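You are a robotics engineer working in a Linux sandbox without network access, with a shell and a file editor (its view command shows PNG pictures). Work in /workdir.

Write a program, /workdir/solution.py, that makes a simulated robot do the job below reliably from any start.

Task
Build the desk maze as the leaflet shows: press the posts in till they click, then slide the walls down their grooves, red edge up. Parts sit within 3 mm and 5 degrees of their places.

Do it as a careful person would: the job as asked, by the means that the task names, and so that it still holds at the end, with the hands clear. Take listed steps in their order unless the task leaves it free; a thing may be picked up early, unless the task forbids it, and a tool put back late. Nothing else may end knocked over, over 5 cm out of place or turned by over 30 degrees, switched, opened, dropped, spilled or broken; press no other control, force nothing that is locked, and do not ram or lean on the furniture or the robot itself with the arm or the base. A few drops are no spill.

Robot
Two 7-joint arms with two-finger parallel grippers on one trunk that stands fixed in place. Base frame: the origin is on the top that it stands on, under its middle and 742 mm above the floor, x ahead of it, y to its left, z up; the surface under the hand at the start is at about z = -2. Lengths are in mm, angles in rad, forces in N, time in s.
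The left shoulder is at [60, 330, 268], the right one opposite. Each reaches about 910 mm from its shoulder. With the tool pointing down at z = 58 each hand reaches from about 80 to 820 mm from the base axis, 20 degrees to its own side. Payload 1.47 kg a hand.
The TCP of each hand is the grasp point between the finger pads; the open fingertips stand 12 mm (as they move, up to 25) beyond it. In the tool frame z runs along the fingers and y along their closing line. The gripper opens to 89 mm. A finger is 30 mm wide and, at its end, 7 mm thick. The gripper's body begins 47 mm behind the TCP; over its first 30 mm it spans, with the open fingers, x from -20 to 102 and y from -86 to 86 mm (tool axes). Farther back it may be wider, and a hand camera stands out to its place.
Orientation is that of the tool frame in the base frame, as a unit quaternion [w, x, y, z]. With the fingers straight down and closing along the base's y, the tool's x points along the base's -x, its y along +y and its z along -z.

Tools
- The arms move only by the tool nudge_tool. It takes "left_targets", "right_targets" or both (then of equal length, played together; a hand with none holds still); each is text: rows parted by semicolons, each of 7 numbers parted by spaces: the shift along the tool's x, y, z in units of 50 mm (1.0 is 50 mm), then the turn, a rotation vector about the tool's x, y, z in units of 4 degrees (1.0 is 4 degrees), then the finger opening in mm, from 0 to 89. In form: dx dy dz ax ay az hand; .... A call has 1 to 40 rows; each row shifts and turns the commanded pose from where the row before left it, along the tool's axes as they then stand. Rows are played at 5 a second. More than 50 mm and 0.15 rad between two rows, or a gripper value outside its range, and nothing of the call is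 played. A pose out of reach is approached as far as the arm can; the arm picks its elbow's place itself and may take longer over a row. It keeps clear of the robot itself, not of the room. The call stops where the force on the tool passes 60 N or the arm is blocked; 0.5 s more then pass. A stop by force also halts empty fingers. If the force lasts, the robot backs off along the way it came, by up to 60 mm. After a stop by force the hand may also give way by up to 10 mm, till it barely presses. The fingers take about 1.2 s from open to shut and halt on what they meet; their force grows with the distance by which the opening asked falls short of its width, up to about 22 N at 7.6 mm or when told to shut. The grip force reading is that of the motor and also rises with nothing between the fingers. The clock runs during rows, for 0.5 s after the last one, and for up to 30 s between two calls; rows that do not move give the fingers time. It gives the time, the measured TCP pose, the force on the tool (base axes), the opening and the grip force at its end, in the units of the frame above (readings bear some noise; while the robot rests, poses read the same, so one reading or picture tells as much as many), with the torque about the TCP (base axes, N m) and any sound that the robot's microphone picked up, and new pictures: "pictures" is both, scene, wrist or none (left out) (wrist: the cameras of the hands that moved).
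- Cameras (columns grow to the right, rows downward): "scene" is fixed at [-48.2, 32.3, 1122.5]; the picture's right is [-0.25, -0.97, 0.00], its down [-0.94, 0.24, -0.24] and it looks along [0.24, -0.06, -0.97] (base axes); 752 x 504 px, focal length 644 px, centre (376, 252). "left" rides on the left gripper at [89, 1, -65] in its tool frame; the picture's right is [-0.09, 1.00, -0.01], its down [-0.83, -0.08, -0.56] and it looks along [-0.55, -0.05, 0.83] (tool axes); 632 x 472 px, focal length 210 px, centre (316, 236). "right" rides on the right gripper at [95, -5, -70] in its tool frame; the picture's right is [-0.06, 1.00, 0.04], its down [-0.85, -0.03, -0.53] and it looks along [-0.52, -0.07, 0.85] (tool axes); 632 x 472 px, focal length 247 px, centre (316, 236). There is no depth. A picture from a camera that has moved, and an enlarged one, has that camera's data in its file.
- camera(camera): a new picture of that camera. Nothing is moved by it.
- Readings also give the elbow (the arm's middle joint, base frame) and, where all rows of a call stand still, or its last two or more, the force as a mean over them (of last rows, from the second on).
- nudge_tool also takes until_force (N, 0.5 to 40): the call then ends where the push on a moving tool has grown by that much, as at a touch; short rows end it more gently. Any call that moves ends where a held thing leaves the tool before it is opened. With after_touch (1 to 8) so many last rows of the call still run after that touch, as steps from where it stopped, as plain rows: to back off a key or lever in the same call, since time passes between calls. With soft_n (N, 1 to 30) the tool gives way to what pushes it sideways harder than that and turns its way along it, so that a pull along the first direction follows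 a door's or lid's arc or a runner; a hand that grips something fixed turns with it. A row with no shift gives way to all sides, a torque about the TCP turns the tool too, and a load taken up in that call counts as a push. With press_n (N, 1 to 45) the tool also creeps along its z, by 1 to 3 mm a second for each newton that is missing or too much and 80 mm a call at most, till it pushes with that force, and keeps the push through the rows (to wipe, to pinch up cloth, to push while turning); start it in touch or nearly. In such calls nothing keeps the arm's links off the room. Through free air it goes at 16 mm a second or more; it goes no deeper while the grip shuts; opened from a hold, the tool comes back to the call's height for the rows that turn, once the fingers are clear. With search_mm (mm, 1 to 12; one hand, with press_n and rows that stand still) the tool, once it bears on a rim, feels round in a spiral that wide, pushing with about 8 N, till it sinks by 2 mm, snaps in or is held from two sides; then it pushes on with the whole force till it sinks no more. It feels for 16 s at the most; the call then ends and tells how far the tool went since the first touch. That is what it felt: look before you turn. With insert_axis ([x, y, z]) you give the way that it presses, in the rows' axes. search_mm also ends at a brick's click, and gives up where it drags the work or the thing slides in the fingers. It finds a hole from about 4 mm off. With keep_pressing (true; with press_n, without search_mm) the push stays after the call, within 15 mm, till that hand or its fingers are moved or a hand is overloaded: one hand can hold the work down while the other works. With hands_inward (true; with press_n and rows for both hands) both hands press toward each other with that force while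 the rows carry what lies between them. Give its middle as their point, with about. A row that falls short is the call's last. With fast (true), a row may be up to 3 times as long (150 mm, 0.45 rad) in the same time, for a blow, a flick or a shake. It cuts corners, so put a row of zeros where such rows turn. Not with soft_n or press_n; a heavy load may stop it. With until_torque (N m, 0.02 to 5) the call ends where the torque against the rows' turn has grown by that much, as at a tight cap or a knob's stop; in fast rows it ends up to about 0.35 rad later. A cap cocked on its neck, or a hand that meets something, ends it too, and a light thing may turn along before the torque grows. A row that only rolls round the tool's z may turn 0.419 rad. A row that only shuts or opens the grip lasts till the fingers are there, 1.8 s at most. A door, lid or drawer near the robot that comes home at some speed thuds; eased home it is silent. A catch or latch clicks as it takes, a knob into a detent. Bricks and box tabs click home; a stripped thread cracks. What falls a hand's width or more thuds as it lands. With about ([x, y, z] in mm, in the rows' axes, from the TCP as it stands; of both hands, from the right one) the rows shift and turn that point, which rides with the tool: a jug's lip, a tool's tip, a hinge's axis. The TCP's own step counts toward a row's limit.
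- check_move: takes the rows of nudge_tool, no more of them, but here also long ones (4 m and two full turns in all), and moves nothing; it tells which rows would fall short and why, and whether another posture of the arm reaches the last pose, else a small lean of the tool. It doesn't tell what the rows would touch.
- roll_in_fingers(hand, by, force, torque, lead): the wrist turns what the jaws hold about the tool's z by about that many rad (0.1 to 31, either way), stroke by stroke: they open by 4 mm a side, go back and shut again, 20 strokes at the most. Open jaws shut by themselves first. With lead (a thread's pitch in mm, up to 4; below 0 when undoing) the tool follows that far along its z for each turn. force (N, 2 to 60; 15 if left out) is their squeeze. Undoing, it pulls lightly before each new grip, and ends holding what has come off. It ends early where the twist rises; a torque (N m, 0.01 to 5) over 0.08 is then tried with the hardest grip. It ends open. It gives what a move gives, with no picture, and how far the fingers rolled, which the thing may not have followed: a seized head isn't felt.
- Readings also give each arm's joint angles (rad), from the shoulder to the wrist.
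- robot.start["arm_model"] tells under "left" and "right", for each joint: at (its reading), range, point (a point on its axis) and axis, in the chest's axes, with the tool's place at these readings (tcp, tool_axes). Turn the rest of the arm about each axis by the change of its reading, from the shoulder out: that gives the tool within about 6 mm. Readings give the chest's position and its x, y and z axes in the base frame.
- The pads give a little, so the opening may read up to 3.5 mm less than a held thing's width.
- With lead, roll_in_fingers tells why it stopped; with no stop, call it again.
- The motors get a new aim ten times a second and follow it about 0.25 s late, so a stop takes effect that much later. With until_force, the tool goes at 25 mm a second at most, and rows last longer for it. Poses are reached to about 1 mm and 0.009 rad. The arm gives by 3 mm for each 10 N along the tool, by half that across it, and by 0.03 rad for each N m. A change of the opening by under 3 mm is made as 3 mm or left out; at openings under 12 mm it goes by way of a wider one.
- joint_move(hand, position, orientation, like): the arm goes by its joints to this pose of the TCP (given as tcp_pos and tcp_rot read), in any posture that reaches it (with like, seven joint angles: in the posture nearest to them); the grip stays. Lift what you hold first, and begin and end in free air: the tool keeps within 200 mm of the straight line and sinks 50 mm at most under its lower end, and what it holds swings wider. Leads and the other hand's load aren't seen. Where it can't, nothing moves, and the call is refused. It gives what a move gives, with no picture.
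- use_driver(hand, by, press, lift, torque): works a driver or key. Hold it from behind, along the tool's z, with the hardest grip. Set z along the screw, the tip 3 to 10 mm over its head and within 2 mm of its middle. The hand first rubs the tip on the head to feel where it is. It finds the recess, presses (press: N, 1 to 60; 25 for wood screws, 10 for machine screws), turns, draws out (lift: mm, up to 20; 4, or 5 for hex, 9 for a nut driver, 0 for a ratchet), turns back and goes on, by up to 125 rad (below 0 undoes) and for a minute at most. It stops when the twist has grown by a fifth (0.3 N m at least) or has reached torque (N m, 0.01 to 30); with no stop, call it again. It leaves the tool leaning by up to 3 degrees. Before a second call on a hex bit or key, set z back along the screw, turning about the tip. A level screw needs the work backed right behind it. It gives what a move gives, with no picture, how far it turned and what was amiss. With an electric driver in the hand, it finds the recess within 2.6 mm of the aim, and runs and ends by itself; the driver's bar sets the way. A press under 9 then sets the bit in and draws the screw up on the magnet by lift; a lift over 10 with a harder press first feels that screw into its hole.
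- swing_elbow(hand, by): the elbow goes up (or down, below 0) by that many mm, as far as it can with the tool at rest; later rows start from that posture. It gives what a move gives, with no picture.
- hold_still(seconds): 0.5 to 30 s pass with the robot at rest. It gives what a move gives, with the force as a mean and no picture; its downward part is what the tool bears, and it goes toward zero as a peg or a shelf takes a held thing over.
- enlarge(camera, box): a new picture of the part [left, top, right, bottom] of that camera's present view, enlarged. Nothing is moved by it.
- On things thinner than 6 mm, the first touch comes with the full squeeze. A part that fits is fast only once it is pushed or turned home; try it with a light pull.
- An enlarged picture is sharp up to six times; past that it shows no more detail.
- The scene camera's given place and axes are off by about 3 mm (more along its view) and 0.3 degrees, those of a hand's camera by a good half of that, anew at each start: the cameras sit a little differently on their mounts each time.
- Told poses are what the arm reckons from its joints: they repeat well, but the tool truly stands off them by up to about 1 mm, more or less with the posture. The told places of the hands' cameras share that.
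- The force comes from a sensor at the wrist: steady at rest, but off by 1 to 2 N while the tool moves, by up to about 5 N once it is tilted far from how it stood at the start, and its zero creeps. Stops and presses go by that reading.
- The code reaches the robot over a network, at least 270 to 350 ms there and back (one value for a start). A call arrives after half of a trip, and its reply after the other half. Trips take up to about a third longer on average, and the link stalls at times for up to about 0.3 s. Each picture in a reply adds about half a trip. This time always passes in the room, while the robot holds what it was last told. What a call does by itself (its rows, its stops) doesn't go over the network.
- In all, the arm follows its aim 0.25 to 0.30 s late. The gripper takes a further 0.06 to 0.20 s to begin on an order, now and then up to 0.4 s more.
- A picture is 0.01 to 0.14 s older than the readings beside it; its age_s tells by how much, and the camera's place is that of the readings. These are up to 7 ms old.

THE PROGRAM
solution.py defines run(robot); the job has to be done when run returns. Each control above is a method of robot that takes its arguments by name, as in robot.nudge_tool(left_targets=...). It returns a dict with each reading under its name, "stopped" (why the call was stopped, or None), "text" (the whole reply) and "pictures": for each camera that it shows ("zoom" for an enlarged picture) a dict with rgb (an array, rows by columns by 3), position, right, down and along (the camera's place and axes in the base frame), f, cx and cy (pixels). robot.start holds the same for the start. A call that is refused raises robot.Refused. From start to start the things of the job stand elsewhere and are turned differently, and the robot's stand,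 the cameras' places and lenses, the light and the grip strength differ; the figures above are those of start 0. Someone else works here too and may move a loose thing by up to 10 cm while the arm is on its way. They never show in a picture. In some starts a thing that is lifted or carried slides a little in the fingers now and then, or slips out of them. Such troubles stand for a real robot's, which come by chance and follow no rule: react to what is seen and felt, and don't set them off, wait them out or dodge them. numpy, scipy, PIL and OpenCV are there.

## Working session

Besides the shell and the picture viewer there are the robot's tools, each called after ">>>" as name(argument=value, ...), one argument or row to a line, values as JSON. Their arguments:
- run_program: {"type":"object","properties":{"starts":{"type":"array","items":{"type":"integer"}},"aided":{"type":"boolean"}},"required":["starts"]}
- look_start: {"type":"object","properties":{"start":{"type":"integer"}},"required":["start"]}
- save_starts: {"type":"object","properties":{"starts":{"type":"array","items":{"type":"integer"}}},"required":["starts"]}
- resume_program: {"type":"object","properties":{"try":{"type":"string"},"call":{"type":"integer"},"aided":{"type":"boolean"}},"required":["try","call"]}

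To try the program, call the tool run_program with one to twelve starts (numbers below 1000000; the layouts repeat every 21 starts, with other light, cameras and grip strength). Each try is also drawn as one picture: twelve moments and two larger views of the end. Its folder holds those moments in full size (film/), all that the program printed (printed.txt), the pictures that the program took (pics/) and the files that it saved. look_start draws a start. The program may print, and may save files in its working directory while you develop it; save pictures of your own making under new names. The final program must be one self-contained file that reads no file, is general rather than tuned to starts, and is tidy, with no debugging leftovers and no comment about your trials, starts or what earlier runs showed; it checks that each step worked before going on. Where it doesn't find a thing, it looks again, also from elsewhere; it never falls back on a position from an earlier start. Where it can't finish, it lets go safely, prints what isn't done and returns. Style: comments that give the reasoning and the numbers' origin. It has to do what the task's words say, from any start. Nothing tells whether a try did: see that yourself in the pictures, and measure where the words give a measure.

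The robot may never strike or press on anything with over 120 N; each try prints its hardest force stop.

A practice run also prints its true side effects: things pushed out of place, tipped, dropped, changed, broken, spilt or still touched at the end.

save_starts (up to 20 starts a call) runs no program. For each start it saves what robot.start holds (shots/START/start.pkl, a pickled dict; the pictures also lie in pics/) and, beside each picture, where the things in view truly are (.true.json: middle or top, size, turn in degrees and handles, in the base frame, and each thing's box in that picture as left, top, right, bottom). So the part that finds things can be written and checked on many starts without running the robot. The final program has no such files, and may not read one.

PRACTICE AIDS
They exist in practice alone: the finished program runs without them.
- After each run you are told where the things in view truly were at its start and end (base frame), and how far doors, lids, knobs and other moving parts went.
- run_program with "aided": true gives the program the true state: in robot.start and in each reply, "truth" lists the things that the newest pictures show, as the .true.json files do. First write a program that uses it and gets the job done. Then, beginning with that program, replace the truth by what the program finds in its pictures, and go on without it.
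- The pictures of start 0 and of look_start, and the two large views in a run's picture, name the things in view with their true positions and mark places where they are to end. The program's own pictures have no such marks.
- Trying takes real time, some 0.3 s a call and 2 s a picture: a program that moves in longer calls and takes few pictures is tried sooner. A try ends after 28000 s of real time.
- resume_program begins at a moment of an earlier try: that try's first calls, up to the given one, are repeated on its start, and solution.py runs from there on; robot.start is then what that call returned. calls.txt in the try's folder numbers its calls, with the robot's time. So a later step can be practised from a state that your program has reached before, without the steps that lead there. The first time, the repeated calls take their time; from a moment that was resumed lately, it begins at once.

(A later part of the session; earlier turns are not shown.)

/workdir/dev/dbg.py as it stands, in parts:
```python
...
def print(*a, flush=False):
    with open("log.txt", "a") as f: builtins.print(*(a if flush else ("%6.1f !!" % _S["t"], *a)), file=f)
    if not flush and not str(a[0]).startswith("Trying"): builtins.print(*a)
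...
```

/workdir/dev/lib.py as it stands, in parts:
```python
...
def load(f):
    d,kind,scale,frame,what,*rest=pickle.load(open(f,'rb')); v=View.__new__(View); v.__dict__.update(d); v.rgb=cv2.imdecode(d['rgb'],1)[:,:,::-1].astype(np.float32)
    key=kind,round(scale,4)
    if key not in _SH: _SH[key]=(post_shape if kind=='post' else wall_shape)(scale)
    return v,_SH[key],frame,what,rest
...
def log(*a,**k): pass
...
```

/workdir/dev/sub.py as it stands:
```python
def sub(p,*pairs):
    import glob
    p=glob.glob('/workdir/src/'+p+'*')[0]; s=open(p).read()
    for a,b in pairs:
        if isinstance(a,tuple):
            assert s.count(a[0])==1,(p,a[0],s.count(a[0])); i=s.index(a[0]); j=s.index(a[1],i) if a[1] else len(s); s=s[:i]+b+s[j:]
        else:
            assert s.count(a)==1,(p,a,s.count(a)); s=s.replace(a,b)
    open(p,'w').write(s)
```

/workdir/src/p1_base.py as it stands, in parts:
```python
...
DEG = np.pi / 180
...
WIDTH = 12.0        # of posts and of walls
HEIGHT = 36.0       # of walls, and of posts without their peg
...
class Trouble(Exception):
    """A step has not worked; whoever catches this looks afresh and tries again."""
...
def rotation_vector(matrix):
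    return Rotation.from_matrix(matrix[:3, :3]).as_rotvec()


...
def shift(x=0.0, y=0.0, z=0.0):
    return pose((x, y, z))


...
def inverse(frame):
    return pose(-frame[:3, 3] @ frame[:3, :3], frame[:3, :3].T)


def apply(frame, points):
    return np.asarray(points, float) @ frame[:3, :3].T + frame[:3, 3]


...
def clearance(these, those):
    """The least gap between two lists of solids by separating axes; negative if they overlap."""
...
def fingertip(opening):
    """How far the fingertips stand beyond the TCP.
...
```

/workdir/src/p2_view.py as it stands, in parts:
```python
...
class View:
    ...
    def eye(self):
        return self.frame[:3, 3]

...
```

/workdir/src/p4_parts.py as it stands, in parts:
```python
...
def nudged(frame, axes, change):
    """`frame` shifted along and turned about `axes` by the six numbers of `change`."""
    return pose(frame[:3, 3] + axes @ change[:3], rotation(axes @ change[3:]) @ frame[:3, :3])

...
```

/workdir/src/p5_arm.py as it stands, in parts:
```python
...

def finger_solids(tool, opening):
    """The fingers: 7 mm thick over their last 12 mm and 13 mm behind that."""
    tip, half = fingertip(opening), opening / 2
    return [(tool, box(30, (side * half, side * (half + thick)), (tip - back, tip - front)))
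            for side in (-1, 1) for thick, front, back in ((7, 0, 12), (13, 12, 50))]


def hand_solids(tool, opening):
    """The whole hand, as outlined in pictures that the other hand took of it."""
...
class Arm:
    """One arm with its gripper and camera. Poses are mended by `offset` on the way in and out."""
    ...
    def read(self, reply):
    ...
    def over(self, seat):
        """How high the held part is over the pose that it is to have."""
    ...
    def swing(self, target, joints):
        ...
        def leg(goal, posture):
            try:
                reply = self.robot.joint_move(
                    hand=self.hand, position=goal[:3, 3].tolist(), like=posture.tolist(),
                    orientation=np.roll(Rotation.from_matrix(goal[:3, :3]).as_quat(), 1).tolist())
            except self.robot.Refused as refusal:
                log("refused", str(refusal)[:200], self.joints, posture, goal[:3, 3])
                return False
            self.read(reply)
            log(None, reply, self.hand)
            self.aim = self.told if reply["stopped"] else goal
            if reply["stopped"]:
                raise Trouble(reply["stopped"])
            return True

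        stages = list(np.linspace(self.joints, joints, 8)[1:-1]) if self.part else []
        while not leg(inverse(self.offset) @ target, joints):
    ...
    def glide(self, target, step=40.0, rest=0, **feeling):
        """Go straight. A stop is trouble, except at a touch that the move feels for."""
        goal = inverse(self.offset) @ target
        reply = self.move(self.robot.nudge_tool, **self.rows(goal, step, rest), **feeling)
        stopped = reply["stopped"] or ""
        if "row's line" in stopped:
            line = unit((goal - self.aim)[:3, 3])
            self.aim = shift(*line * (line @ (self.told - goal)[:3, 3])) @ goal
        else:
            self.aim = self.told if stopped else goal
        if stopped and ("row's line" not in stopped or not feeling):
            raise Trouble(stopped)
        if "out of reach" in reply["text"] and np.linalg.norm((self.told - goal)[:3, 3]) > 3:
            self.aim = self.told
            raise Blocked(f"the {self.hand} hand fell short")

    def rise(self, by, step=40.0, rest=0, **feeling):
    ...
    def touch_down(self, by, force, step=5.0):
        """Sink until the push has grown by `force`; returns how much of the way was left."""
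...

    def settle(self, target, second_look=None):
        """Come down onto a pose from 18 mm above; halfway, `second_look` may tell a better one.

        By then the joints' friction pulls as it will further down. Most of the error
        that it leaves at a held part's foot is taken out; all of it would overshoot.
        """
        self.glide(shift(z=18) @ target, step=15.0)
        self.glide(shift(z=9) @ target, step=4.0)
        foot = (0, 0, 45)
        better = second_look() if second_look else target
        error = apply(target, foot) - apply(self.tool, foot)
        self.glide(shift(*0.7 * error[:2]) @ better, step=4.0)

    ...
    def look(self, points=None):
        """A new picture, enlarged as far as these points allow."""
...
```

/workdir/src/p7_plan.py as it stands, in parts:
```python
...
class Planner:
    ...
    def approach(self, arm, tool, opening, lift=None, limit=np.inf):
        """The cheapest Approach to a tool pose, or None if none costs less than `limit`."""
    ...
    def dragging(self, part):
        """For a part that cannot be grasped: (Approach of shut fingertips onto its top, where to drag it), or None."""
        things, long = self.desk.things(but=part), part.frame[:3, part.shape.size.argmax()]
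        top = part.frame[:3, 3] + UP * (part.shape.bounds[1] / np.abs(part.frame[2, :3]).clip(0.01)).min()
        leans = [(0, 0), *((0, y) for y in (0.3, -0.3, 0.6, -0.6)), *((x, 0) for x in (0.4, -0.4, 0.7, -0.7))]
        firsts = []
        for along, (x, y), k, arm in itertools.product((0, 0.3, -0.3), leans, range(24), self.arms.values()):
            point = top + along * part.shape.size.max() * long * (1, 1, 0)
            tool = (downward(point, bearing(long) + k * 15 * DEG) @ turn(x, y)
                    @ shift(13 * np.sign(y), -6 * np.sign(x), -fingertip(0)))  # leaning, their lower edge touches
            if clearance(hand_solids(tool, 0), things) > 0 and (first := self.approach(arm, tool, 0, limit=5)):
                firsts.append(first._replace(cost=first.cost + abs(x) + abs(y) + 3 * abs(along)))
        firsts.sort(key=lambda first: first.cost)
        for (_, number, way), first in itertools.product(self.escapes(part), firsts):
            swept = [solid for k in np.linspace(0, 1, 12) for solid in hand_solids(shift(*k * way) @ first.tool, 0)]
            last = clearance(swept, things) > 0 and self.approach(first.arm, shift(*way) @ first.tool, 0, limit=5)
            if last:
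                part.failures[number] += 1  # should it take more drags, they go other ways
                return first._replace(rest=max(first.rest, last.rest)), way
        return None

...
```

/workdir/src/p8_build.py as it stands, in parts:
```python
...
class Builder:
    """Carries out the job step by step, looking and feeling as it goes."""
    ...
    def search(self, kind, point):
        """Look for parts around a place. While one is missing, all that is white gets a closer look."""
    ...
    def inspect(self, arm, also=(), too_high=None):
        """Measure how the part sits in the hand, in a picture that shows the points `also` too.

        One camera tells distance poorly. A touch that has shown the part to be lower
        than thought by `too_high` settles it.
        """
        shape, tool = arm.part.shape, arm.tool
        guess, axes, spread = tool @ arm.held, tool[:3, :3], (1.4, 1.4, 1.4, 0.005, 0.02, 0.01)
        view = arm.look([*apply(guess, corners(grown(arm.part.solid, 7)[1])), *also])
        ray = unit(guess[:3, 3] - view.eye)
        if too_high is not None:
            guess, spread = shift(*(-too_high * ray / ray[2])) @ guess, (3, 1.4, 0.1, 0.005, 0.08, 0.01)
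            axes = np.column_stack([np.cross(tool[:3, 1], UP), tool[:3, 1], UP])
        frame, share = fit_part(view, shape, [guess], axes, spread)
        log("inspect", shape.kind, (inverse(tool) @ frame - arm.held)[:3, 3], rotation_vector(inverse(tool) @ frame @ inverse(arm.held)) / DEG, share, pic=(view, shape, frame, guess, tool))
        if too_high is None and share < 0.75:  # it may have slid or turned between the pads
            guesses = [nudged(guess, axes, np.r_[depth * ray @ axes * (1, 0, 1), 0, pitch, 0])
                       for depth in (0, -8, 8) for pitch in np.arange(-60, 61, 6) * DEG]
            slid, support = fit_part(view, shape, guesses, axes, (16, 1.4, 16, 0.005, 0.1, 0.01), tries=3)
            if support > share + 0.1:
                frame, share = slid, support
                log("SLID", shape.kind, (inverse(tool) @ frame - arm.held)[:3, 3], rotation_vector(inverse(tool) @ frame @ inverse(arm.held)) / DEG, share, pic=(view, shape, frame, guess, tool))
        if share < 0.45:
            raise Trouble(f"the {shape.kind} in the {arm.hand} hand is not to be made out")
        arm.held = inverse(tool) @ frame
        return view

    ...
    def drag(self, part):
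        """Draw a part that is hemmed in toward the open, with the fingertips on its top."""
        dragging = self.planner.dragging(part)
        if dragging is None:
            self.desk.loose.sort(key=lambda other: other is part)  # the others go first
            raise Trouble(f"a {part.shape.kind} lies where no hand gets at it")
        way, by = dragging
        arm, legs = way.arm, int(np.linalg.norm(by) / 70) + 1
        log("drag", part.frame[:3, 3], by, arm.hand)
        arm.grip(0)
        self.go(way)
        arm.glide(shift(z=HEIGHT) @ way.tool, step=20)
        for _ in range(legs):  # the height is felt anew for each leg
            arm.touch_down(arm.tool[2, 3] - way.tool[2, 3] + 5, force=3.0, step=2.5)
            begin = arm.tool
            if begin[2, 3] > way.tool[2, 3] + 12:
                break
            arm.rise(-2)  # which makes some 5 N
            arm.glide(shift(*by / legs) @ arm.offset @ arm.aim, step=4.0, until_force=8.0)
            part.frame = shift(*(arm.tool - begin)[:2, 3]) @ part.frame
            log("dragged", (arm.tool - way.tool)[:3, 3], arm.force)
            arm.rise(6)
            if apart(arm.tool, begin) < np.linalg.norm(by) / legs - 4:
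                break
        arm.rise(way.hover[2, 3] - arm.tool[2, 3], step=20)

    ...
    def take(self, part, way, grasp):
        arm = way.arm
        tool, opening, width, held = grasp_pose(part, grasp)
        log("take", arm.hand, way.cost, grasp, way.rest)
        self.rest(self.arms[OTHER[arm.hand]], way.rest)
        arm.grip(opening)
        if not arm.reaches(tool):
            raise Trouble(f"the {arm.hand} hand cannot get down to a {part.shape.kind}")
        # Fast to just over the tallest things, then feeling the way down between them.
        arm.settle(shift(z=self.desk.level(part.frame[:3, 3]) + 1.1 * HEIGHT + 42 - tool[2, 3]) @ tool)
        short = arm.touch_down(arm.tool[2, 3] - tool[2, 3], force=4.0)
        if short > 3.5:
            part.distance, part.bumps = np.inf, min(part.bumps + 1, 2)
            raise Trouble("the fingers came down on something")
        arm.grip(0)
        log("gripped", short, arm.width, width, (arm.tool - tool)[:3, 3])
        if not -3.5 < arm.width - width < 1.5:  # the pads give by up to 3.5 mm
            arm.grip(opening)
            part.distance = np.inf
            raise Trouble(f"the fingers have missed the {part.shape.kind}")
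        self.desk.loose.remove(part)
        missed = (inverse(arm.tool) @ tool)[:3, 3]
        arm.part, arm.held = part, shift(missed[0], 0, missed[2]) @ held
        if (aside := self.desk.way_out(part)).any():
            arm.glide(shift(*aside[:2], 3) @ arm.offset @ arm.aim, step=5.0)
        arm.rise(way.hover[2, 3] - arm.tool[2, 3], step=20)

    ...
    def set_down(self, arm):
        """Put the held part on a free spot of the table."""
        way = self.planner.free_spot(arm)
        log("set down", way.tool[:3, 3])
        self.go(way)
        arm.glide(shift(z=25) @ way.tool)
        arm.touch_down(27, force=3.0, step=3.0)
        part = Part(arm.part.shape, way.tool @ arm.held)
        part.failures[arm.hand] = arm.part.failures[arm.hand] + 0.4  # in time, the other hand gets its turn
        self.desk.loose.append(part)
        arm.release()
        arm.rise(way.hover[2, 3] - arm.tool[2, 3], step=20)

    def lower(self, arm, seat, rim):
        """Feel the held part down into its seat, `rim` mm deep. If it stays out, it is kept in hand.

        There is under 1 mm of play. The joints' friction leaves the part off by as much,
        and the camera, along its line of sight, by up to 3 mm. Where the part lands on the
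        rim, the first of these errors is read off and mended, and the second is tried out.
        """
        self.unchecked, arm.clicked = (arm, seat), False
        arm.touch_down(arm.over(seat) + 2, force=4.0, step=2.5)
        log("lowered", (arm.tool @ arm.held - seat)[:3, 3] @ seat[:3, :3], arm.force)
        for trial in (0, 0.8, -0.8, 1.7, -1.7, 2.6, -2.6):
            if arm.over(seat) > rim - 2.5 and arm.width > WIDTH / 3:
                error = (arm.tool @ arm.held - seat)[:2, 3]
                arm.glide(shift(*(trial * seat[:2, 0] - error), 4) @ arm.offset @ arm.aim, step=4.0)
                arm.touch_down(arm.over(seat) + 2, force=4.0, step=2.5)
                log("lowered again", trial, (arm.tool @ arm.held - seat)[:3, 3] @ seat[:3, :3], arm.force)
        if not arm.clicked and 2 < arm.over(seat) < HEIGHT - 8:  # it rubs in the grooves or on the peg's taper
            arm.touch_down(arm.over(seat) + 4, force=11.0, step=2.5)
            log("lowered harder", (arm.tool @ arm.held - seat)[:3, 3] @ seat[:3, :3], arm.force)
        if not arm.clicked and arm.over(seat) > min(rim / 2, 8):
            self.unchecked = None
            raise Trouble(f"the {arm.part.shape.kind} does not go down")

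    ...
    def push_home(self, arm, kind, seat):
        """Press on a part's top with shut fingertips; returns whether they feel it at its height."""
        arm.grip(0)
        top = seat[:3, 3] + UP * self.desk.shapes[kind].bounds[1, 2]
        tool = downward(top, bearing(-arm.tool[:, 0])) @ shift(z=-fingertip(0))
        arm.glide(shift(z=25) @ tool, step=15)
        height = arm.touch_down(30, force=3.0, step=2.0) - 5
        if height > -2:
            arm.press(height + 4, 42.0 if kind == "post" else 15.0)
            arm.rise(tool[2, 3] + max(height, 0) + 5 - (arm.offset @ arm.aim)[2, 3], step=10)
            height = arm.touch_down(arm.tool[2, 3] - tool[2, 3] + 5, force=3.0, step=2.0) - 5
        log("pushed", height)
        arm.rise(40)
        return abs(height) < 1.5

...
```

```bash
cd /workdir/dev; cat > t36.py <<'E'
from lib import *
import re,os
rows=[]
for f in sorted(glob.glob('/workdir/runs/03[12378]_start*/log.txt')):
    D=os.path.dirname(f); L=open(f).read().split('\n'); grip=[]
    for i,l in enumerate(L):
        w=l.split()
        if len(w)>2 and w[1]=='SLID' and w[2]=='wall':
            try:
                v,sh,fr,_,rest=load(f'{D}/{w[-1]}.pkl'); p=L[i-1].split(); v0,_,f0,_,_=load(f'{D}/{p[-1]}.pkl')
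            except Exception as e: continue
            guess,tool=rest; pad=apply(tool,(0,0,fingertip(12)-9))
            def ch(F):
                m=F@inverse(guess); d=(apply(m,pad)-pad)@tool[:3,:3]; return d[0],d[2],(rotation_vector(m)@tool[:3,1])/DEG
            out=''; dz=''
            for m in L[i+1:i+25]:
                x=m.split()
                if len(x)<2: continue
                if x[1]=='lowered': out+='L' if x[2][0]=='[' else x[2][0]; dz=re.search(r'\[(\S+) (\S+) (\S+)\]',m).group(3)
                if x[1]=='SLID': out+='s'
                if x[1] in('taken',): out+='T'; break
                if x[1]=='!!': out+='!'; break
                if x[1]=='BUILT': out+='B'; break
            if abs(ch(fr)[2])<8: rows.append((D[23:],w[-1],*ch(f0)[:2],*ch(fr),float(p[-2]),float(w[-2]),out,dz))
for r in sorted(rows,key=lambda r:r[5]): print('%s %s tight %.1f %.1f loose %.1f %.1f %.1f° %.2f>%.2f %s %s'%r)
E
python t36.py
```

```text
202 d071 tight 0.3 -0.0 loose 4.9 -8.0 -1.3° 0.35>0.46 sLB 0.67
134 d061 tight 0.4 0.4 loose 1.5 -1.9 -0.5° 0.72>0.85 sLB 0.67
139 d071 tight 0.5 -0.4 loose 1.2 -1.8 -1.0° 0.64>0.84 sLaaa! 39.7
145 d107 tight 0.6 -0.9 loose 1.2 -1.8 2.1° 0.68>0.85 Laaa! 39.2
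134 d076 tight 0.3 -0.3 loose 1.5 -1.6 0.3° 0.57>0.73 Laaa! 35.8
205 d076 tight -0.1 -0.1 loose 0.4 -1.6 -1.1° 0.65>0.84 sLB 0.04
116 d075 tight 0.7 -0.3 loose 1.9 -1.5 0.2° 0.69>0.84 LahB 0.58
142 d072 tight 0.1 0.1 loose 0.6 -1.4 -1.1° 0.70>0.82 LhB 1.10
123 d093 tight 0.3 0.1 loose 0.8 -1.3 -0.9° 0.71>0.83 LB 1.46
208 d137 tight -0.0 -0.2 loose 0.8 -1.3 3.8° 0.54>0.71 Laaaaaaah! 15.8
139 d073 tight 0.2 0.2 loose 1.2 -0.0 1.3° 0.57>0.72 Laaa! 39.7
139 d075 tight -0.0 -0.1 loose -1.2 0.3 -1.4° 0.68>0.79 LhB 1.14
145 d117 tight 0.6 0.2 loose 2.0 0.3 -1.2° 0.47>0.74 sLaaa! 37.9
134 d083 tight 0.1 0.1 loose 0.5 0.5 -2.7° 0.65>0.82 LB 0.20
209 d060 tight -0.2 -0.2 loose -1.7 0.7 4.9° 0.30>0.84 T 
140 d085 tight 0.3 0.8 loose 0.3 0.7 -1.9° 0.58>0.81 T 
139 d079 tight -0.2 0.3 loose -0.9 0.8 2.3° 0.37>0.83 LB 0.15
200 d091 tight 0.5 0.5 loose 1.9 1.0 -0.8° 0.61>0.80 LB 0.38
134 d086 tight -0.4 0.7 loose -2.2 1.0 -0.3° 0.57>0.81 T 
137 d084 tight 1.1 0.1 loose 1.1 1.2 -1.7° 0.70>0.83 LaaB 1.46
143 d084 tight 0.0 0.0 loose -0.5 1.2 0.6° 0.66>0.78 LB 0.45
145 d100 tight 0.0 0.0 loose -0.1 1.4 1.7° 0.47>0.81 LB 0.53
145 d122 tight 0.3 -0.3 loose 0.7 1.4 -2.9° 0.69>0.84 LB 0.87
139 d067 tight -0.2 -0.3 loose 0.3 1.5 4.1° 0.47>0.68 LB 0.17
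137 d058 tight -0.4 -0.4 loose -0.7 1.5 2.3° 0.50>0.85 LB 0.13
205 d078 tight 0.2 0.3 loose -0.1 1.5 1.1° 0.65>0.77 LB 0.04
138 d057 tight 0.0 -0.0 loose 0.1 1.6 2.3° 0.55>0.78 LB 0.48
134 d063 tight -0.1 -0.2 loose -0.9 1.7 0.9° 0.66>0.83 LB 0.67
137 d062 tight 1.0 0.6 loose 0.4 1.9 0.4° 0.64>0.84 LB 0.41
138 d040 tight 1.3 0.8 loose 0.8 2.1 0.1° 0.58>0.69 LB 0.71
209 d062 tight 1.1 0.6 loose 0.6 2.3 0.1° 0.69>0.80 LB -0.03
140 d055 tight -0.0 0.1 loose 0.2 2.4 -4.8° 0.40>0.85 T 
207 d068 tight 0.6 0.5 loose -0.2 2.5 0.2° 0.64>0.84 LB 0.28
137 d048 tight 1.2 0.8 loose 0.4 2.6 0.3° 0.62>0.83 LaaaB 1.38
201 d043 tight 1.4 1.0 loose 0.7 2.8 0.2° 0.64>0.84 LB 0.29
145 d119 tight -0.4 0.2 loose -1.1 2.9 2.0° 0.63>0.73 Laaa! 37.9
112 d071 tight 1.6 0.7 loose 0.8 3.2 0.7° 0.62>0.82 LaB 1.15
126 d064 tight 1.3 1.2 loose 0.5 3.3 0.0° 0.61>0.82 LB 1.56
127 d046 tight 1.2 1.2 loose 0.4 3.3 0.0° 0.60>0.85 LB 0.30
112 d105 tight 0.5 0.3 loose 0.7 3.3 3.7° 0.70>0.81 LB -0.16
136 d083 tight 1.3 0.9 loose 0.3 3.4 0.5° 0.58>0.81 LB 0.11
136 d069 tight 1.3 0.8 loose 0.2 3.4 0.3° 0.64>0.82 LB 0.42
203 d061 tight 1.3 1.1 loose 0.3 3.5 0.2° 0.62>0.81 LB 1.12
203 d056 tight 1.1 0.9 loose 0.1 3.6 0.1° 0.55>0.75 LB 0.01
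201 d037 tight 1.1 1.1 loose 0.2 3.7 1.0° 0.60>0.83 LaaB 1.09
134 d066 tight 0.4 0.3 loose 0.7 3.8 -0.5° 0.28>0.83 LB 0.77
126 d045 tight 1.5 1.4 loose 0.5 3.9 0.1° 0.62>0.82 LB 1.39
140 d070 tight 1.0 1.1 loose -0.1 3.9 0.3° 0.64>0.85 LB 0.63
203 d040 tight 1.3 1.1 loose 0.4 4.1 0.5° 0.55>0.69 LB 0.44
209 d076 tight 1.6 1.1 loose 0.4 4.1 0.4° 0.58>0.77 LB 0.99
138 d044 tight 1.5 1.3 loose 0.4 4.2 0.5° 0.61>0.77 LB 0.57
136 d077 tight 0.8 0.6 loose 0.5 4.3 0.3° 0.28>0.78 LB 0.54
200 d057 tight 1.3 1.2 loose -0.0 4.4 0.5° 0.61>0.79 LaB 0.70
200 d053 tight 0.2 -0.1 loose 0.1 4.8 0.0° 0.23>0.65 LB 0.34
145 d078 tight 0.6 0.5 loose 0.3 5.0 0.5° 0.13>0.82 LB 0.58
112 d089 tight 0.5 1.2 loose 0.1 5.3 0.1° 0.54>0.78 LB 0.03
123 d058 tight 0.1 0.3 loose -0.5 5.4 -0.1° 0.24>0.83 LB -0.25
203 d076 tight -0.1 0.0 loose -0.0 6.4 -5.8° 0.32>0.81 ! 
202 d073 tight -0.2 -0.1 loose -4.3 7.6 1.5° 0.39>0.55 LB 0.67
143 d061 tight 0.2 0.1 loose -0.2 9.6 1.3° 0.00>0.84 LB 0.27
```

```bash
cd /workdir/dev; cat > t37.py <<'E'
from lib import *
import re,os
rows=[]
for f in sorted(glob.glob('/workdir/runs/03[12378]_start*/log.txt')):
    D=os.path.dirname(f); L=open(f).read().split('\n'); grip=[]
    for i,l in enumerate(L):
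        w=l.split()
        if len(w)>2 and w[1]=='SLID':
            try:
                v,sh,fr,_,rest=load(f'{D}/{w[-1]}.pkl'); p=L[i-1].split()
            except Exception as e: continue
            guess,tool=rest; pad=apply(tool,(0,0,fingertip(12)-9))
            m=fr@inverse(guess); d=(apply(m,pad)-pad); pitch=(rotation_vector(m)@tool[:3,1])/DEG
            out=''
            for m in L[i+1:i+25]:
                x=m.split()
                if len(x)<2: continue
                if x[1]=='lowered': out+='L' if x[2][0]=='[' else x[2][0]
                if x[1]=='felt': out+='f'+x[2]
                if x[1]=='SLID': out+='s'
                if x[1] in('taken',): out+='T'; break
                if x[1]=='!!': out+='!'; break
                if x[1]=='BUILT': out+='B'; break
            if d[2]>0.3 and (sh.kind=='post' or abs(pitch)>8): rows.append((sh.kind,D[23:],w[-1],d[2],np.linalg.norm(d[:2]),pitch,float(p[-2]),float(w[-2]),out))
for r in sorted(rows,key=lambda r:r[3]): print('%s %s %s up %.1f side %.1f %.1f° %.2f>%.2f %s'%r)
E
python t37.py; sed -n 1,60p ../src/p1*.py
```

```text
post 119 d027 up 0.5 side 3.6 0.2° 0.68>0.79 T
post 116 d012 up 0.6 side 0.3 4.3° 0.65>0.80 T
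post 115 d043 up 0.7 side 14.0 -2.6° 0.51>0.61 T
post 140 d036 up 0.7 side 3.3 -4.6° 0.51>0.77 f1.27LB
post 116 d014 up 0.8 side 0.7 1.9° 0.71>0.84 f-1.29LB
post 134 d003 up 0.8 side 0.7 -2.6° 0.73>0.85 T
post 118 d025 up 0.8 side 0.8 1.2° 0.69>0.82 f1.04LB
post 140 d024 up 0.9 side 3.1 -3.3° 0.60>0.91 f0.25LB
post 140 d034 up 1.0 side 1.4 -2.2° 0.53>0.64 T
post 143 d025 up 1.1 side 5.0 1.2° 0.29>0.85 f-2.08LB
post 124 d059 up 1.2 side 0.6 4.3° 0.59>0.82 T
post 144 d066 up 1.2 side 5.6 0.5° 0.54>0.70 T
post 138 d033 up 1.6 side 4.7 -9.9° 0.28>0.55 !
post 115 d003 up 2.6 side 0.8 1.3° 0.71>0.82 T
post 128 d021 up 2.9 side 6.6 24.8° 0.44>0.75 !
wall 138 d070 up 3.0 side 8.3 -13.2° 0.27>0.51 !
post 118 d037 up 3.2 side 1.9 0.3° 0.72>0.85 T
post 202 d032 up 3.7 side 1.6 0.7° 0.72>0.88 T
wall 116 d082 up 3.8 side 1.9 24.5° 0.05>0.58 !
post 141 d062 up 4.4 side 3.5 -4.8° 0.12>0.69 T
wall 135 d110 up 6.1 side 2.5 24.7° 0.12>0.45 !
wall 115 d074 up 7.3 side 1.2 -23.1° 0.49>0.69 !
"""Build the desk maze: eight posts into their sockets, then the walls into the grooves.

The hand cameras find the board, the leaflet and the loose parts. Posts lie flat, so
one hand picks a post up and the other takes it by its red end and presses it in.
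Walls stand red edge up and go straight from the table into their grooves. Every part
is looked at before it is gripped, in the hand, and again where it has been put.

Units are mm, rad, N and s. Poses are 4 x 4 matrices in the base frame.
"""
import collections
import copy
import itertools

import cv2
import numpy as np
from scipy import ndimage
from scipy.optimize import least_squares
from scipy.spatial.transform import Rotation

HANDS = ("left", "right")
SIDE = {"left": 1, "right": -1}
OTHER = {"left": "right", "right": "left"}
UP = np.array([0.0, 0.0, 1.0])
DEG = np.pi / 180

WIDE = 88.0       # the gripper's widest opening
GAP = 6.0         # between an open finger and its part: thrice what sight and arm are off by
HOVER = 140.0     # of the TCP over the table in transit: a held wall clears the maze by 40 mm
STAND_OFF = 45.0  # from which the taking hand closes in at a hand-over

# The kit at scale 1, as measured in enlarged pictures. The real kit is a few percent
# larger or smaller as a whole; its scale is taken from the pitch of the sockets.
PITCH = 96.0
WIDTH = 12.0        # of posts and of walls
HEIGHT = 36.0       # of walls, and of posts without their peg
PEG = 8.0           # length of the peg
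CORE = 6.0          # width of the peg, which is the post's core between its grooves
GROOVE = 4.6
CAP = 0.6           # thickness of the red layer
WALL_BODY = 82.4
WALL_LENGTH = 88.4  # with both tongues
TONGUE = 3.6
BOARD_THICK = 16.0
BOARD_RIM = 19.0    # from the outer sockets to the board's edge
LABEL = 60.0        # side of the START and GOAL squares
LEAFLET_SLOPE = 60 * DEG  # of the leaflet's stand
LEAFLET_HEIGHT = 325.0    # an A3 sheet on its side, and a tenth to spare

# Nodes of the grid are (column, row), seen as on the leaflet: START lies in the cell
# at the front left, GOAL in that at the back right. The corner posts come fitted.
NODES = [(i, j) for j in range(3) for i in range(4)]
CORNERS = [(0, 0), (3, 0), (0, 2), (3, 2)]
SOCKETS = [node for node in NODES if node not in CORNERS]
EDGES = [(a, b) for a, b in itertools.combinations(NODES, 2)
         if abs(a[0] - b[0]) + abs(a[1] - b[1]) == 1]


class Trouble(Exception):
    """A step has not worked; whoever catches this looks afresh and tries again."""
```

```bash
cd /workdir/dev; rm -rf ../src_bak6; cp -r ../src ../src_bak6; grep -n "knocks\|risen\|clings" ../src/*.py; grep -n -A14 " drag " ../runs/038_start206/log.txt | cut -c1-170 | head -70; grep -n -B6 -A6 "passed its limit" ../runs/038_start200/log.txt | cut -c1-200
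```

```text
../src/p5_arm.py:93:        self.knocks = 0  # how often it has run into something
../src/p5_arm.py:113:        self.knocks += f"({self.hand} hand): the force on the tool passed its limit" in str(reply.get("stopped"))
../src/p8_build.py:591:            if sum(arm.knocks for arm in self.arms.values()) > 1:
127: 645.0 drag [43.4 -238.8 -1.97] [-2.58 29.9 0.00] right 
128- 667.7 dragged [0.02 0.65 -0.88] [1.70 0.60 4.20] 
129- 680.1 examine post [43.4 -238.9 -1.98] [-0.03 -0.53 -0.01] [-1.00 0.00 -0.00] 0.84 d032
130: 680.1 drag [43.4 -238.9 -1.98] [-10.2 28.2 0.00] right 
131- 702.1 dragged [-0.16 1.68 -1.07] [1.60 1.60 4.50] 
132- 715.4 examine post [43.3 -239.4 -1.95] [0.32 -2.07 0.03] [-1.00 0.00 -0.00] 0.82 d033
133: 715.4 drag [43.3 -239.4 -1.95] [5.24 29.5 0.00] right 
134- 737.9 dragged [-2.02 1.12 -1.20] [1.30 1.10 4.60] 
135- 750.3 examine post [43.8 -238.9 -1.96] [0.96 -0.38 -0.01] [-1.00 0.00 0.00] 0.82 d034
136: 750.3 drag [43.8 -238.9 -1.96] [-17.2 24.6 0.00] right 
137- 774.9 dragged [-14.2 21.2 -2.59] [-0.50 1.70 2.80] 
138- 778.1 fetch post [29.4 -217.5 -1.96] right 11.57 (True,1,-0.44,0.00,11,6.00) 0 [2.80 -1.14 -0.81 2.92 -0.57 1.70 0.42] 
139- 792.6 examine post [25.7 -221.2 -2.00] [-3.74 -3.63 -0.03] [-1.00 0.00 0.00] 0.05 d035
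140- 792.6 !! Trying again: there is no post where one was seen
141- 802.1 search post [29.4 -217.5 -7.66] 1 0 ([199.6 -81.4],[170.9 -104.7],[-7.27 -265.7],[151.0 -78.8],[177.9 -95.5],[111.5 -262.8],[127.4 -277.5],[131.5 -282.0],[-22.
142- 802.1 examine post [158.5 -98.8 21.9] [-41.2 -17.4 23.9] [-0.56 0.65 -0.52] 0.47 d037
143- 802.1 examine post [157.7 -104.5 7.21] [-13.3 0.21 9.21] [-0.75 0.50 0.43] 0.46 d038
144- 802.1 examine post [-15.9 -263.3 6.00] [-8.64 2.47 -1.43] [-0.43 0.77 -0.47] 0.32 d039
145- 802.1 examine post [171.8 -81.6 9.94] [20.8 -2.84 2.52] [-0.71 0.57 0.41] 0.47 d040
146- 833.4 search post [310.3 -127.3 -7.66] 1 1 ([363.8 -110.7],[345.9 -189.0],[104.3 -34.2],[107.8 -62.0],[100.8 -40.2],[140.9 -280.0],[128.0 -267.5],[129.4 -279.6],[296
147- 833.4 examine post [364.4 -127.3 13.1] [0.64 -16.6 5.65] [-1.00 0.00 -0.00] 0.15 d042
148- 833.4 examine post [355.9 -179.9 25.6] [10.0 9.08 18.2] [-0.99 0.10 -0.00] 0.38 d043
149- 833.4 fetch post [72.1 -34.2 -2.00] right 18.74 (True,1,-0.61,-0.42,11,6.00) 0 [1.14 -0.48 -0.01 2.86 0.78 0.94 1.02] 
150- 856.4 examine post [56.9 -28.3 -1.98] [-15.2 5.86 0.02] [-1.00 0.00 -0.00] 0.09 d044
122- 636.0 examine post [440.1 171.4 -2.77] [-2.32 0.65 -9.60] [-1.00 -0.00 0.00] 0.33 d033
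123- 636.0 fetch post [93.4 -190.9 -2.77] right 7.46 (False,1,-0.44,0.00,-8,6.00) 0 [1.01 -0.77 -0.00 2.94 0.20 1.36 0.40] 
124- 669.4 examine post [99.2 -188.7 -2.35] [7.65 5.91 0.42] [-1.00 -0.02 -0.00] 0.80 d034
125- 669.4 take right 7.35 (False,1,-0.44,0.00,-15,6.00) 0 
126- 699.0 gripped 0.01 11.60 11.52 [0.05 0.22 0.18] 
127- 701.1 set down [379.9 -190.0 21.9] 
128: 708.0   .. [380.1, -190.6, 22.1] stopped in row 9 (right hand): the force on the tool passed its limit at 60 N (the readings are from after the stop); the commande heard=None F=[0.2, 0.3, 1.4] w=
129: 708.0 !! Trying again: stopped in row 9 (right hand): the force on the tool passed its limit at 60 N (the readings are from after the stop); the commanded pose is now the measured one
130- 712.1 set down [379.9 -190.0 21.9] 
131- 721.4 fetch post [379.9 -194.3 -2.77] right 1.16 (False,0,0.00,0.00,-19,6.00) 0 [0.45 -0.24 -0.00 2.59 0.00 0.79 -1.12] 
132- 727.1 examine post [380.0 -194.1 -2.72] [0.13 -3.39 0.05] [-1.00 0.00 0.00] 0.84 d035
133- 727.1 take right 1.16 (False,0,0.00,0.00,-19,6.00) 0 
134- 740.5 gripped -0.53 11.60 11.52 [-0.03 0.38 -0.96] 
135- 747.4 inspect post [0.44 -0.16 0.09] [-0.00 -0.18 0.17] 0.75 d036
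```

```bash
cd /workdir/dev; cat > ed.py <<'E'
from sub import sub
sub('p5',
('''        self.knocks += f"({self.hand} hand): the force on the tool passed its limit" in str(reply.get("stopped"))
''',''),
('''            if reply["stopped"]:
                raise Trouble(reply["stopped"])
            return True
''','''            if reply["stopped"]:
                self.knocks += OVERLOAD in reply["stopped"]
                raise Trouble(reply["stopped"])
            return True
'''),
('''        if stopped and ("row's line" not in stopped or not feeling):
            raise Trouble(stopped)
''','''        if stopped and (TOUCH not in stopped or not feeling):
            self.knocks += OVERLOAD in stopped and not feeling
            raise Trouble(stopped)
'''),
('''        if "row's line" in stopped:
''','''        if TOUCH in stopped:
'''),
('''def finger_solids(tool, opening):
''','''TOUCH, OVERLOAD = "row's line", "passed its limit"  # words by which replies tell of these two kinds of stop


def finger_solids(tool, opening):
'''),
('''    def settle(self, target, second_look=None):
''','''    def clings(self, idle):
        """Whether the held part resists a light pull; if so, it is eased back. `idle` is the reading in free air."""
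        self.rise(8, step=3.0, rest=3)
        if self.force[2] > idle - 2.3:  # lifting one side of the board takes some 5 N
            return False
        self.touch_down(9, force=8.0, step=2.0)
        return True

    def settle(self, target, second_look=None):
'''))
sub('p7',
('''            if clearance(hand_solids(tool, 0), things) > 0 and (first := self.approach(arm, tool, 0, limit=5)):
''','''            if part.shape.kind == "post" and abs(tool[:3, :2] @ np.sign([x, y]) @ long) > 0.85:
                continue  # that edge would wedge in the groove
            if clearance(hand_solids(tool, 0), things) > 0 and (first := self.approach(arm, tool, 0, limit=5)):
'''))
sub('p8',
('''            if support > share + 0.1:
''','''            # Seen nearly end on, a wall has poses that look alike; one that has it slide upward needs more proof.
            pad = apply(tool, (0, 0, fingertip(WIDTH) - 9))
            unlikely = shape.kind == "wall" and apply(slid @ inverse(guess), pad)[2] > pad[2] + 0.5
            if support > share + (0.25 if unlikely else 0.1):
'''),
('step=4.0, until_force=8.0)','step=4.0, until_force=15.0)'),
('''        short = arm.touch_down(arm.tool[2, 3] - tool[2, 3], force=4.0)
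''','''        short = arm.touch_down(arm.tool[2, 3] - tool[2, 3], force=4.0, step=2.0 if grasp.lean else 5.0)
'''),
('''        # Fast to just over the tallest things, then feeling the way down between them.
''','''        # Fast to just over the tallest things, then feeling the way down; leaning fingers would land harder.
'''),
('arm.touch_down(27, force=3.0, step=3.0)','arm.touch_down(25, force=3.0, step=1.5)'),
('''        self.unchecked, arm.clicked = (arm, seat), False
''','''        self.unchecked, arm.clicked, idle = (arm, seat), False, arm.force[2]
'''),
('''        if not arm.clicked and arm.over(seat) > min(rim / 2, 8):
''','''        # A part that has jammed halfway is let go of and pushed home: drawn out, it would take the board along.
        if not arm.clicked and arm.over(seat) > min(rim / 2, 8) and not arm.clings(idle):
'''),
('''        arm.glide(shift(z=25) @ tool, step=15)
        height = arm.touch_down(30, force=3.0, step=2.0) - 5
''','''        arm.glide(shift(z=HEIGHT) @ tool, step=15)
        height = arm.touch_down(HEIGHT + 5, force=3.0, step=2.0) - 5
'''))
E
python ed.py; grep -n "def fingertip" -A6 ../src/p1*.py; grep -h -A3 "lowered harder" ../runs/03[78]*/log.txt | grep -B1 "does not go down" | head; grep -h "^ *[0-9.]* lowered again" ../runs/038_start208/log.txt; cat ../runs/039_start208/log.txt | tail -20 | cut -c1-150
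```

```text
181:def fingertip(opening):
182-    """How far the fingertips stand beyond the TCP.
183-
184-    The fingers ride on 55 mm links: 12 mm when wide open, 25 mm when nearly shut.
185-    """
186-    return np.sqrt(55.0 ** 2 - (opening / 2 - 9) ** 2) - 29.9
187-
1874.1 lowered harder [-2.49 -0.71 15.8] [-0.50 0.10 -3.60] 
1874.1 !! Trying again: the wall does not go down
 162.9 lowered again 0 [0.13 -0.21 1.38] [-0.10 0.00 0.70] 
1355.6 lowered again 0 [-0.18 -0.56 0.26] [-0.90 0.00 0.80] 
1788.8 lowered again 0 [0.02 -0.04 0.64] [-0.30 0.10 -0.60] 
1853.9 lowered again 0 [-0.49 0.27 39.1] [-0.50 -0.30 -0.30] 
1856.7 lowered again 0.80 [0.79 0.03 39.3] [-0.10 -0.80 0.40] 
1859.5 lowered again -0.80 [-0.25 -0.36 39.2] [-0.50 -0.30 0.40] 
1862.3 lowered again 1.70 [1.19 -0.01 39.3] [-0.70 -0.30 0.20] 
1865.1 lowered again -1.70 [-0.72 -0.01 39.2] [-0.30 -0.20 -0.10] 
1867.9 lowered again 2.60 [2.46 0.56 39.2] [-0.30 -0.20 0.00] 
1872.3 lowered again -2.60 [-1.87 -0.50 20.0] [-0.40 -1.00 -2.90] 
   0.0 !! [(69.2, -3.9), (71.4, -5.7), (74.2, -5.6), (77.1, -5.5), (80.4, -5.5), (83.1, -6.2), (85.5, -7.3)]
```

```bash
cd /workdir/dev; cat mk.py; cat cap.py; cat e12.py; cat at.py; python at.py 038_start208 | tail -12; head -c 300 model.py
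```

```text
# python dev/mk.py [final | extra.py]
import sys,glob,re
s=''.join(open(f).read() for f in sorted(glob.glob('/workdir/src/p*.py')))
if sys.argv[1:]==['final']:
    s=''.join(l for l in s.splitlines(True) if not re.match(r'\s*log\(',l))
else:
    s+=open('/workdir/dev/dbg.py').read()+''.join(open(f).read() for f in sys.argv[1:])
open('/workdir/solution.py','w').write(s); compile(s,'solution.py','exec'); print(s.count('\n'),'lines')
_CAP=120

_run0=_run
def _run(robot):
    import os,glob
    robot.start.update({k:v for k,v in _M.items() if k not in robot.start})
    r=robot.hold_still(seconds=0.5); robot.start.update(r); _S["cap"]=_CAP
    s=os.getcwd().split('_')[-1]
    f=min((f for f in glob.glob('/workdir/runs/*_%s/state*.pkl'%s)),key=lambda f:(abs(int(f[-8:-4])+1-r['t'])>2,-int(f.split('/')[-2][:3]) if abs(int(f[-8:-4])+1-r['t'])<=2 else abs(int(f[-8:-4])-r['t'])))
    print(f,r['t'],flush=True)
    def survey(self): _restore(self,f); [self.desk.mat.tints.setdefault(h,list(self.desk.mat.tints.values())[0]) for h in HANDS]
    Builder.survey=survey
    _run0(robot)
# at.py run [t]: call number at the last BUILT before t
import sys
r='/workdir/runs/'+sys.argv[1]; T=float(sys.argv[2]) if sys.argv[2:] else 1e9
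t=max(float(l.split()[0]) for l in open(r+'/log.txt') if ' BUILT ' in l and float(l.split()[0])<=T)
print(sys.argv[1],t,[l.strip() for l in open(r+'/calls.txt') if l[0].isdigit() and abs(float(l.split()[1])-t)<0.11][:1])
038_start208 1792.0 ['859 1792.0 s nudge_tool']

_M={'arm_model': {'left': {'at': [-0.85451, -0.5414, 0.78906, 2.29197, 0.39183, 1.27374, 2.8777], 'range': [[-3.05433, 3.05433], [-2.02458, 2.05949], [-3.05433, 3.05433], [-0.05236, 3.15905], [-3.05433, 3.05433], [-1.65806, 3.10669], [-3.05433, 3.05433]], 'point': [[60.0, 330.0, 0.0], [60.0, 330.0,
```

```bash
cd /workdir/dev; grep -c "clings\|unlikely" ../src/p8*.py; echo "_CAP=170" > cap.py; cat > e14.py <<'E'

# force one wall to be believed tilted, to provoke a jam
_ins=Builder.inspect; _K={'n':0}
def _inspect(self,arm,also=(),too_high=None):
    if arm.part.shape.kind=='wall' and _K['n']==1:
        _K['n']=2; h=arm.held
        try: v=_ins(self,arm,also,too_high)
        except Trouble: v=arm.look(also)
        arm.held=h; return v
    v=_ins(self,arm,also,too_high)
    if arm.part.shape.kind=='wall' and _K['n']==0:
        _K['n']=1; arm.held=nudged(arm.held,np.eye(3),np.array([1.7,0,-2.4,0,3.8*DEG,0]))
    return v
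Builder.inspect=_inspect
_cl=Arm.clings
def _clings(self,idle):
    r=_cl(self,idle); log('clings',r,idle,self.force); return r
Arm.clings=_clings
E
python mk.py model.py cap.py e12.py e14.py
```

```text
3
2258 lines
```

>>> resume_program(
  try="038_start208",
  call=859,
)

```text
start 208: the program ran to its end; ended at 1906 s after 61 calls; force stops 0; side effects: none; picture: runs/040_start208/film.png
truly, at the start (base frame, mm): short wall middle [227.0, 292.0, 12.0], turned -162.0 degrees; short wall middle [463.0, -182.0, 12.0], turned 123.0 degrees; short wall middle [102.0, 150.0, 12.0], turned -23.0 degrees; short wall middle [333.0, -178.0, 12.0], turned 137.0 degrees; short wall middle [446.0, 296.0, 12.0], turned -79.0 degrees; short wall middle [117.0, -55.0, 12.0], turned 112.0 degrees; short wall middle [113.0, 462.0, 12.0], turned -180.0 degrees; short wall middle [379.0, -441.0, 12.0], turned 34.0 degrees; short wall middle [308.0, 313.0, 12.0], turned -113.0 degrees; short wall middle [227.0, -250.0, 12.0], turned 77.0 degrees; short wall middle [479.0, 393.0, 12.0], turned 84.0 degrees; short wall middle [515.0, -397.0, 12.0], turned -29.0 degrees; grooved post middle [214.0, 361.0, -1.0], turned -178.0 degrees; grooved post middle [374.0, 468.0, 2.0], turned 89.0 degrees; grooved post middle [387.0, 375.0, -1.0], turned 4.0 degrees; grooved post middle [401.0, 276.0, -1.0], turned 21.0 degrees
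truly, at the end (base frame, mm): short wall middle [353.0, 218.0, 30.0], turned -174.0 degrees; short wall middle [249.0, 208.0, 30.0], turned -174.0 degrees; short wall middle [204.0, 150.0, 30.0], turned -84.0 degrees; short wall middle [374.0, 11.0, 30.0], turned -174.0 degrees; short wall middle [421.0, 68.0, 30.0], turned -84.0 degrees; short wall middle [214.0, 47.0, 30.0], turned 96.0 degrees; short wall middle [225.0, -57.0, 30.0], turned -84.0 degrees; short wall middle [411.0, 172.0, 30.0], turned 96.0 degrees; short wall middle [261.0, 103.0, 30.0], turned -174.0 degrees; short wall middle [386.0, -92.0, 30.0], turned -174.0 degrees; short wall middle [432.0, -35.0, 30.0], turned 96.0 degrees; short wall middle [282.0, -102.0, 30.0], turned 6.0 degrees; grooved post middle [415.0, 120.0, 25.0], turned -174.0 degrees; grooved post middle [426.0, 17.0, 25.0], turned -175.0 degrees; grooved post middle [220.0, -5.0, 25.0], turned -174.0 degrees; grooved post middle [312.0, 109.0, 25.0], turned -174.0 degrees
The maze is built.
```

```bash
cd /workdir; cut -c1-150 runs/040_start208/log.txt | head -40
```

```text
/workdir/runs/038_start208/state1792.pkl 1793.3
   0.0 fetch wall [112.6 463.0 12.5] left 3.56 (False,0,0.26,-0.21,20,6.00) 0 [-0.93 -0.76 -0.00 2.92 -0.08 1.31 2.24] 
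1813.2 examine wall [112.7 462.4 12.5] [-0.10 -0.13 0.03] [0.00 0.00 1.00] 0.82 d001
1813.2 take left 3.67 (False,0,0.26,-0.21,20,6.00) 0 
1833.9 gripped 0.34 13.20 13.01 [0.72 0.58 0.03] 
1843.9 inspect wall [-0.17 -0.06 -0.53] [0.01 -0.09 -0.12] 0.51 d002
1843.9 tops ((2,0),(3,0)) left [0.38 0.44 0.00] [0.44 0.63 0.00] 
1848.9 inspect wall [0.68 0.27 -0.16] [0.02 -0.33 0.01] 0.73 d003
1848.9 near False [0.38 0.44 0.00] 
1851.2 settled [-0.12 0.36 41.1] [-0.13 -0.04 0.00] 
1852.6 lowered [-0.38 -0.11 38.7] [-0.60 -0.40 0.80] 
1855.4 lowered again 0 [0.33 -0.09 38.9] [-0.20 -0.40 0.40] 
1858.2 lowered again 0.80 [0.64 -0.02 38.7] [-0.10 -0.40 0.20] 
1861.0 lowered again -0.80 [-0.92 0.45 38.6] [-0.60 -0.20 0.10] 
1863.8 lowered again 1.70 [1.66 0.07 38.7] [-0.20 -0.70 0.50] 
1866.6 lowered again -1.70 [-0.82 0.44 38.5] [-0.40 -0.30 -0.20] 
1869.3 lowered again 2.60 [2.07 -0.77 38.9] [-0.50 -0.30 0.50] 
1873.2 lowered again -2.60 [-1.75 -0.19 24.1] [-0.20 -0.50 -1.80] 
1875.1 lowered harder [-1.30 0.44 20.5] [-1.70 1.30 -3.10] 
1878.9 clings True -0.20 [-2.50 -2.00 -2.90] 
1895.5 pushed -0.20 
1896.5 BUILT wall ((2,0),(3,0)) 
1903.0 sits 60 60 
1903.0 sits 60 60 
1903.0 sits 60 60 
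1903.0 sits 60 60 
1903.0 sits 28 28 
1903.0 sits 60 60 
1903.0 sits 60 60 
1903.0 sits 60 60 
1903.0 sits 21 21 
1903.0 sits 60 60 
1903.0 sits 60 60 
1903.0 sits 60 60 
1903.0 review () 
1903.0 !! The maze is built.
```

```bash
cd /workdir/dev; cat > ed.py <<'E'
from sub import sub
sub('p5',('''        if self.force[2] > idle - 2.3:  # lifting one side of the board takes some 5 N
''','''        if np.linalg.norm(self.force - idle) < 2.2:  # lifting one side of the board takes twice that
'''))
sub('p8',('(arm, seat), False, arm.force[2]','(arm, seat), False, arm.force'),
('''        # A part that has jammed halfway is let go of and pushed home: drawn out, it would take the board along.
        if not arm.clicked and arm.over(seat) > min(rim / 2, 8) and not arm.clings(idle):
            self.unchecked = None
            raise Trouble(f"the {arm.part.shape.kind} does not go down")
''','''        if arm.clicked or arm.over(seat) < min(rim / 2, 8):
            return
        # A part that has jammed halfway is left to be pushed home: drawn out, it would take the board along.
        if arm.over(seat) > rim - 2.5 or not arm.clings(idle):
            self.unchecked = None
            raise Trouble(f"the {arm.part.shape.kind} does not go down")
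'''))
E
python ed.py; python mk.py
```

```text
2227 lines
```

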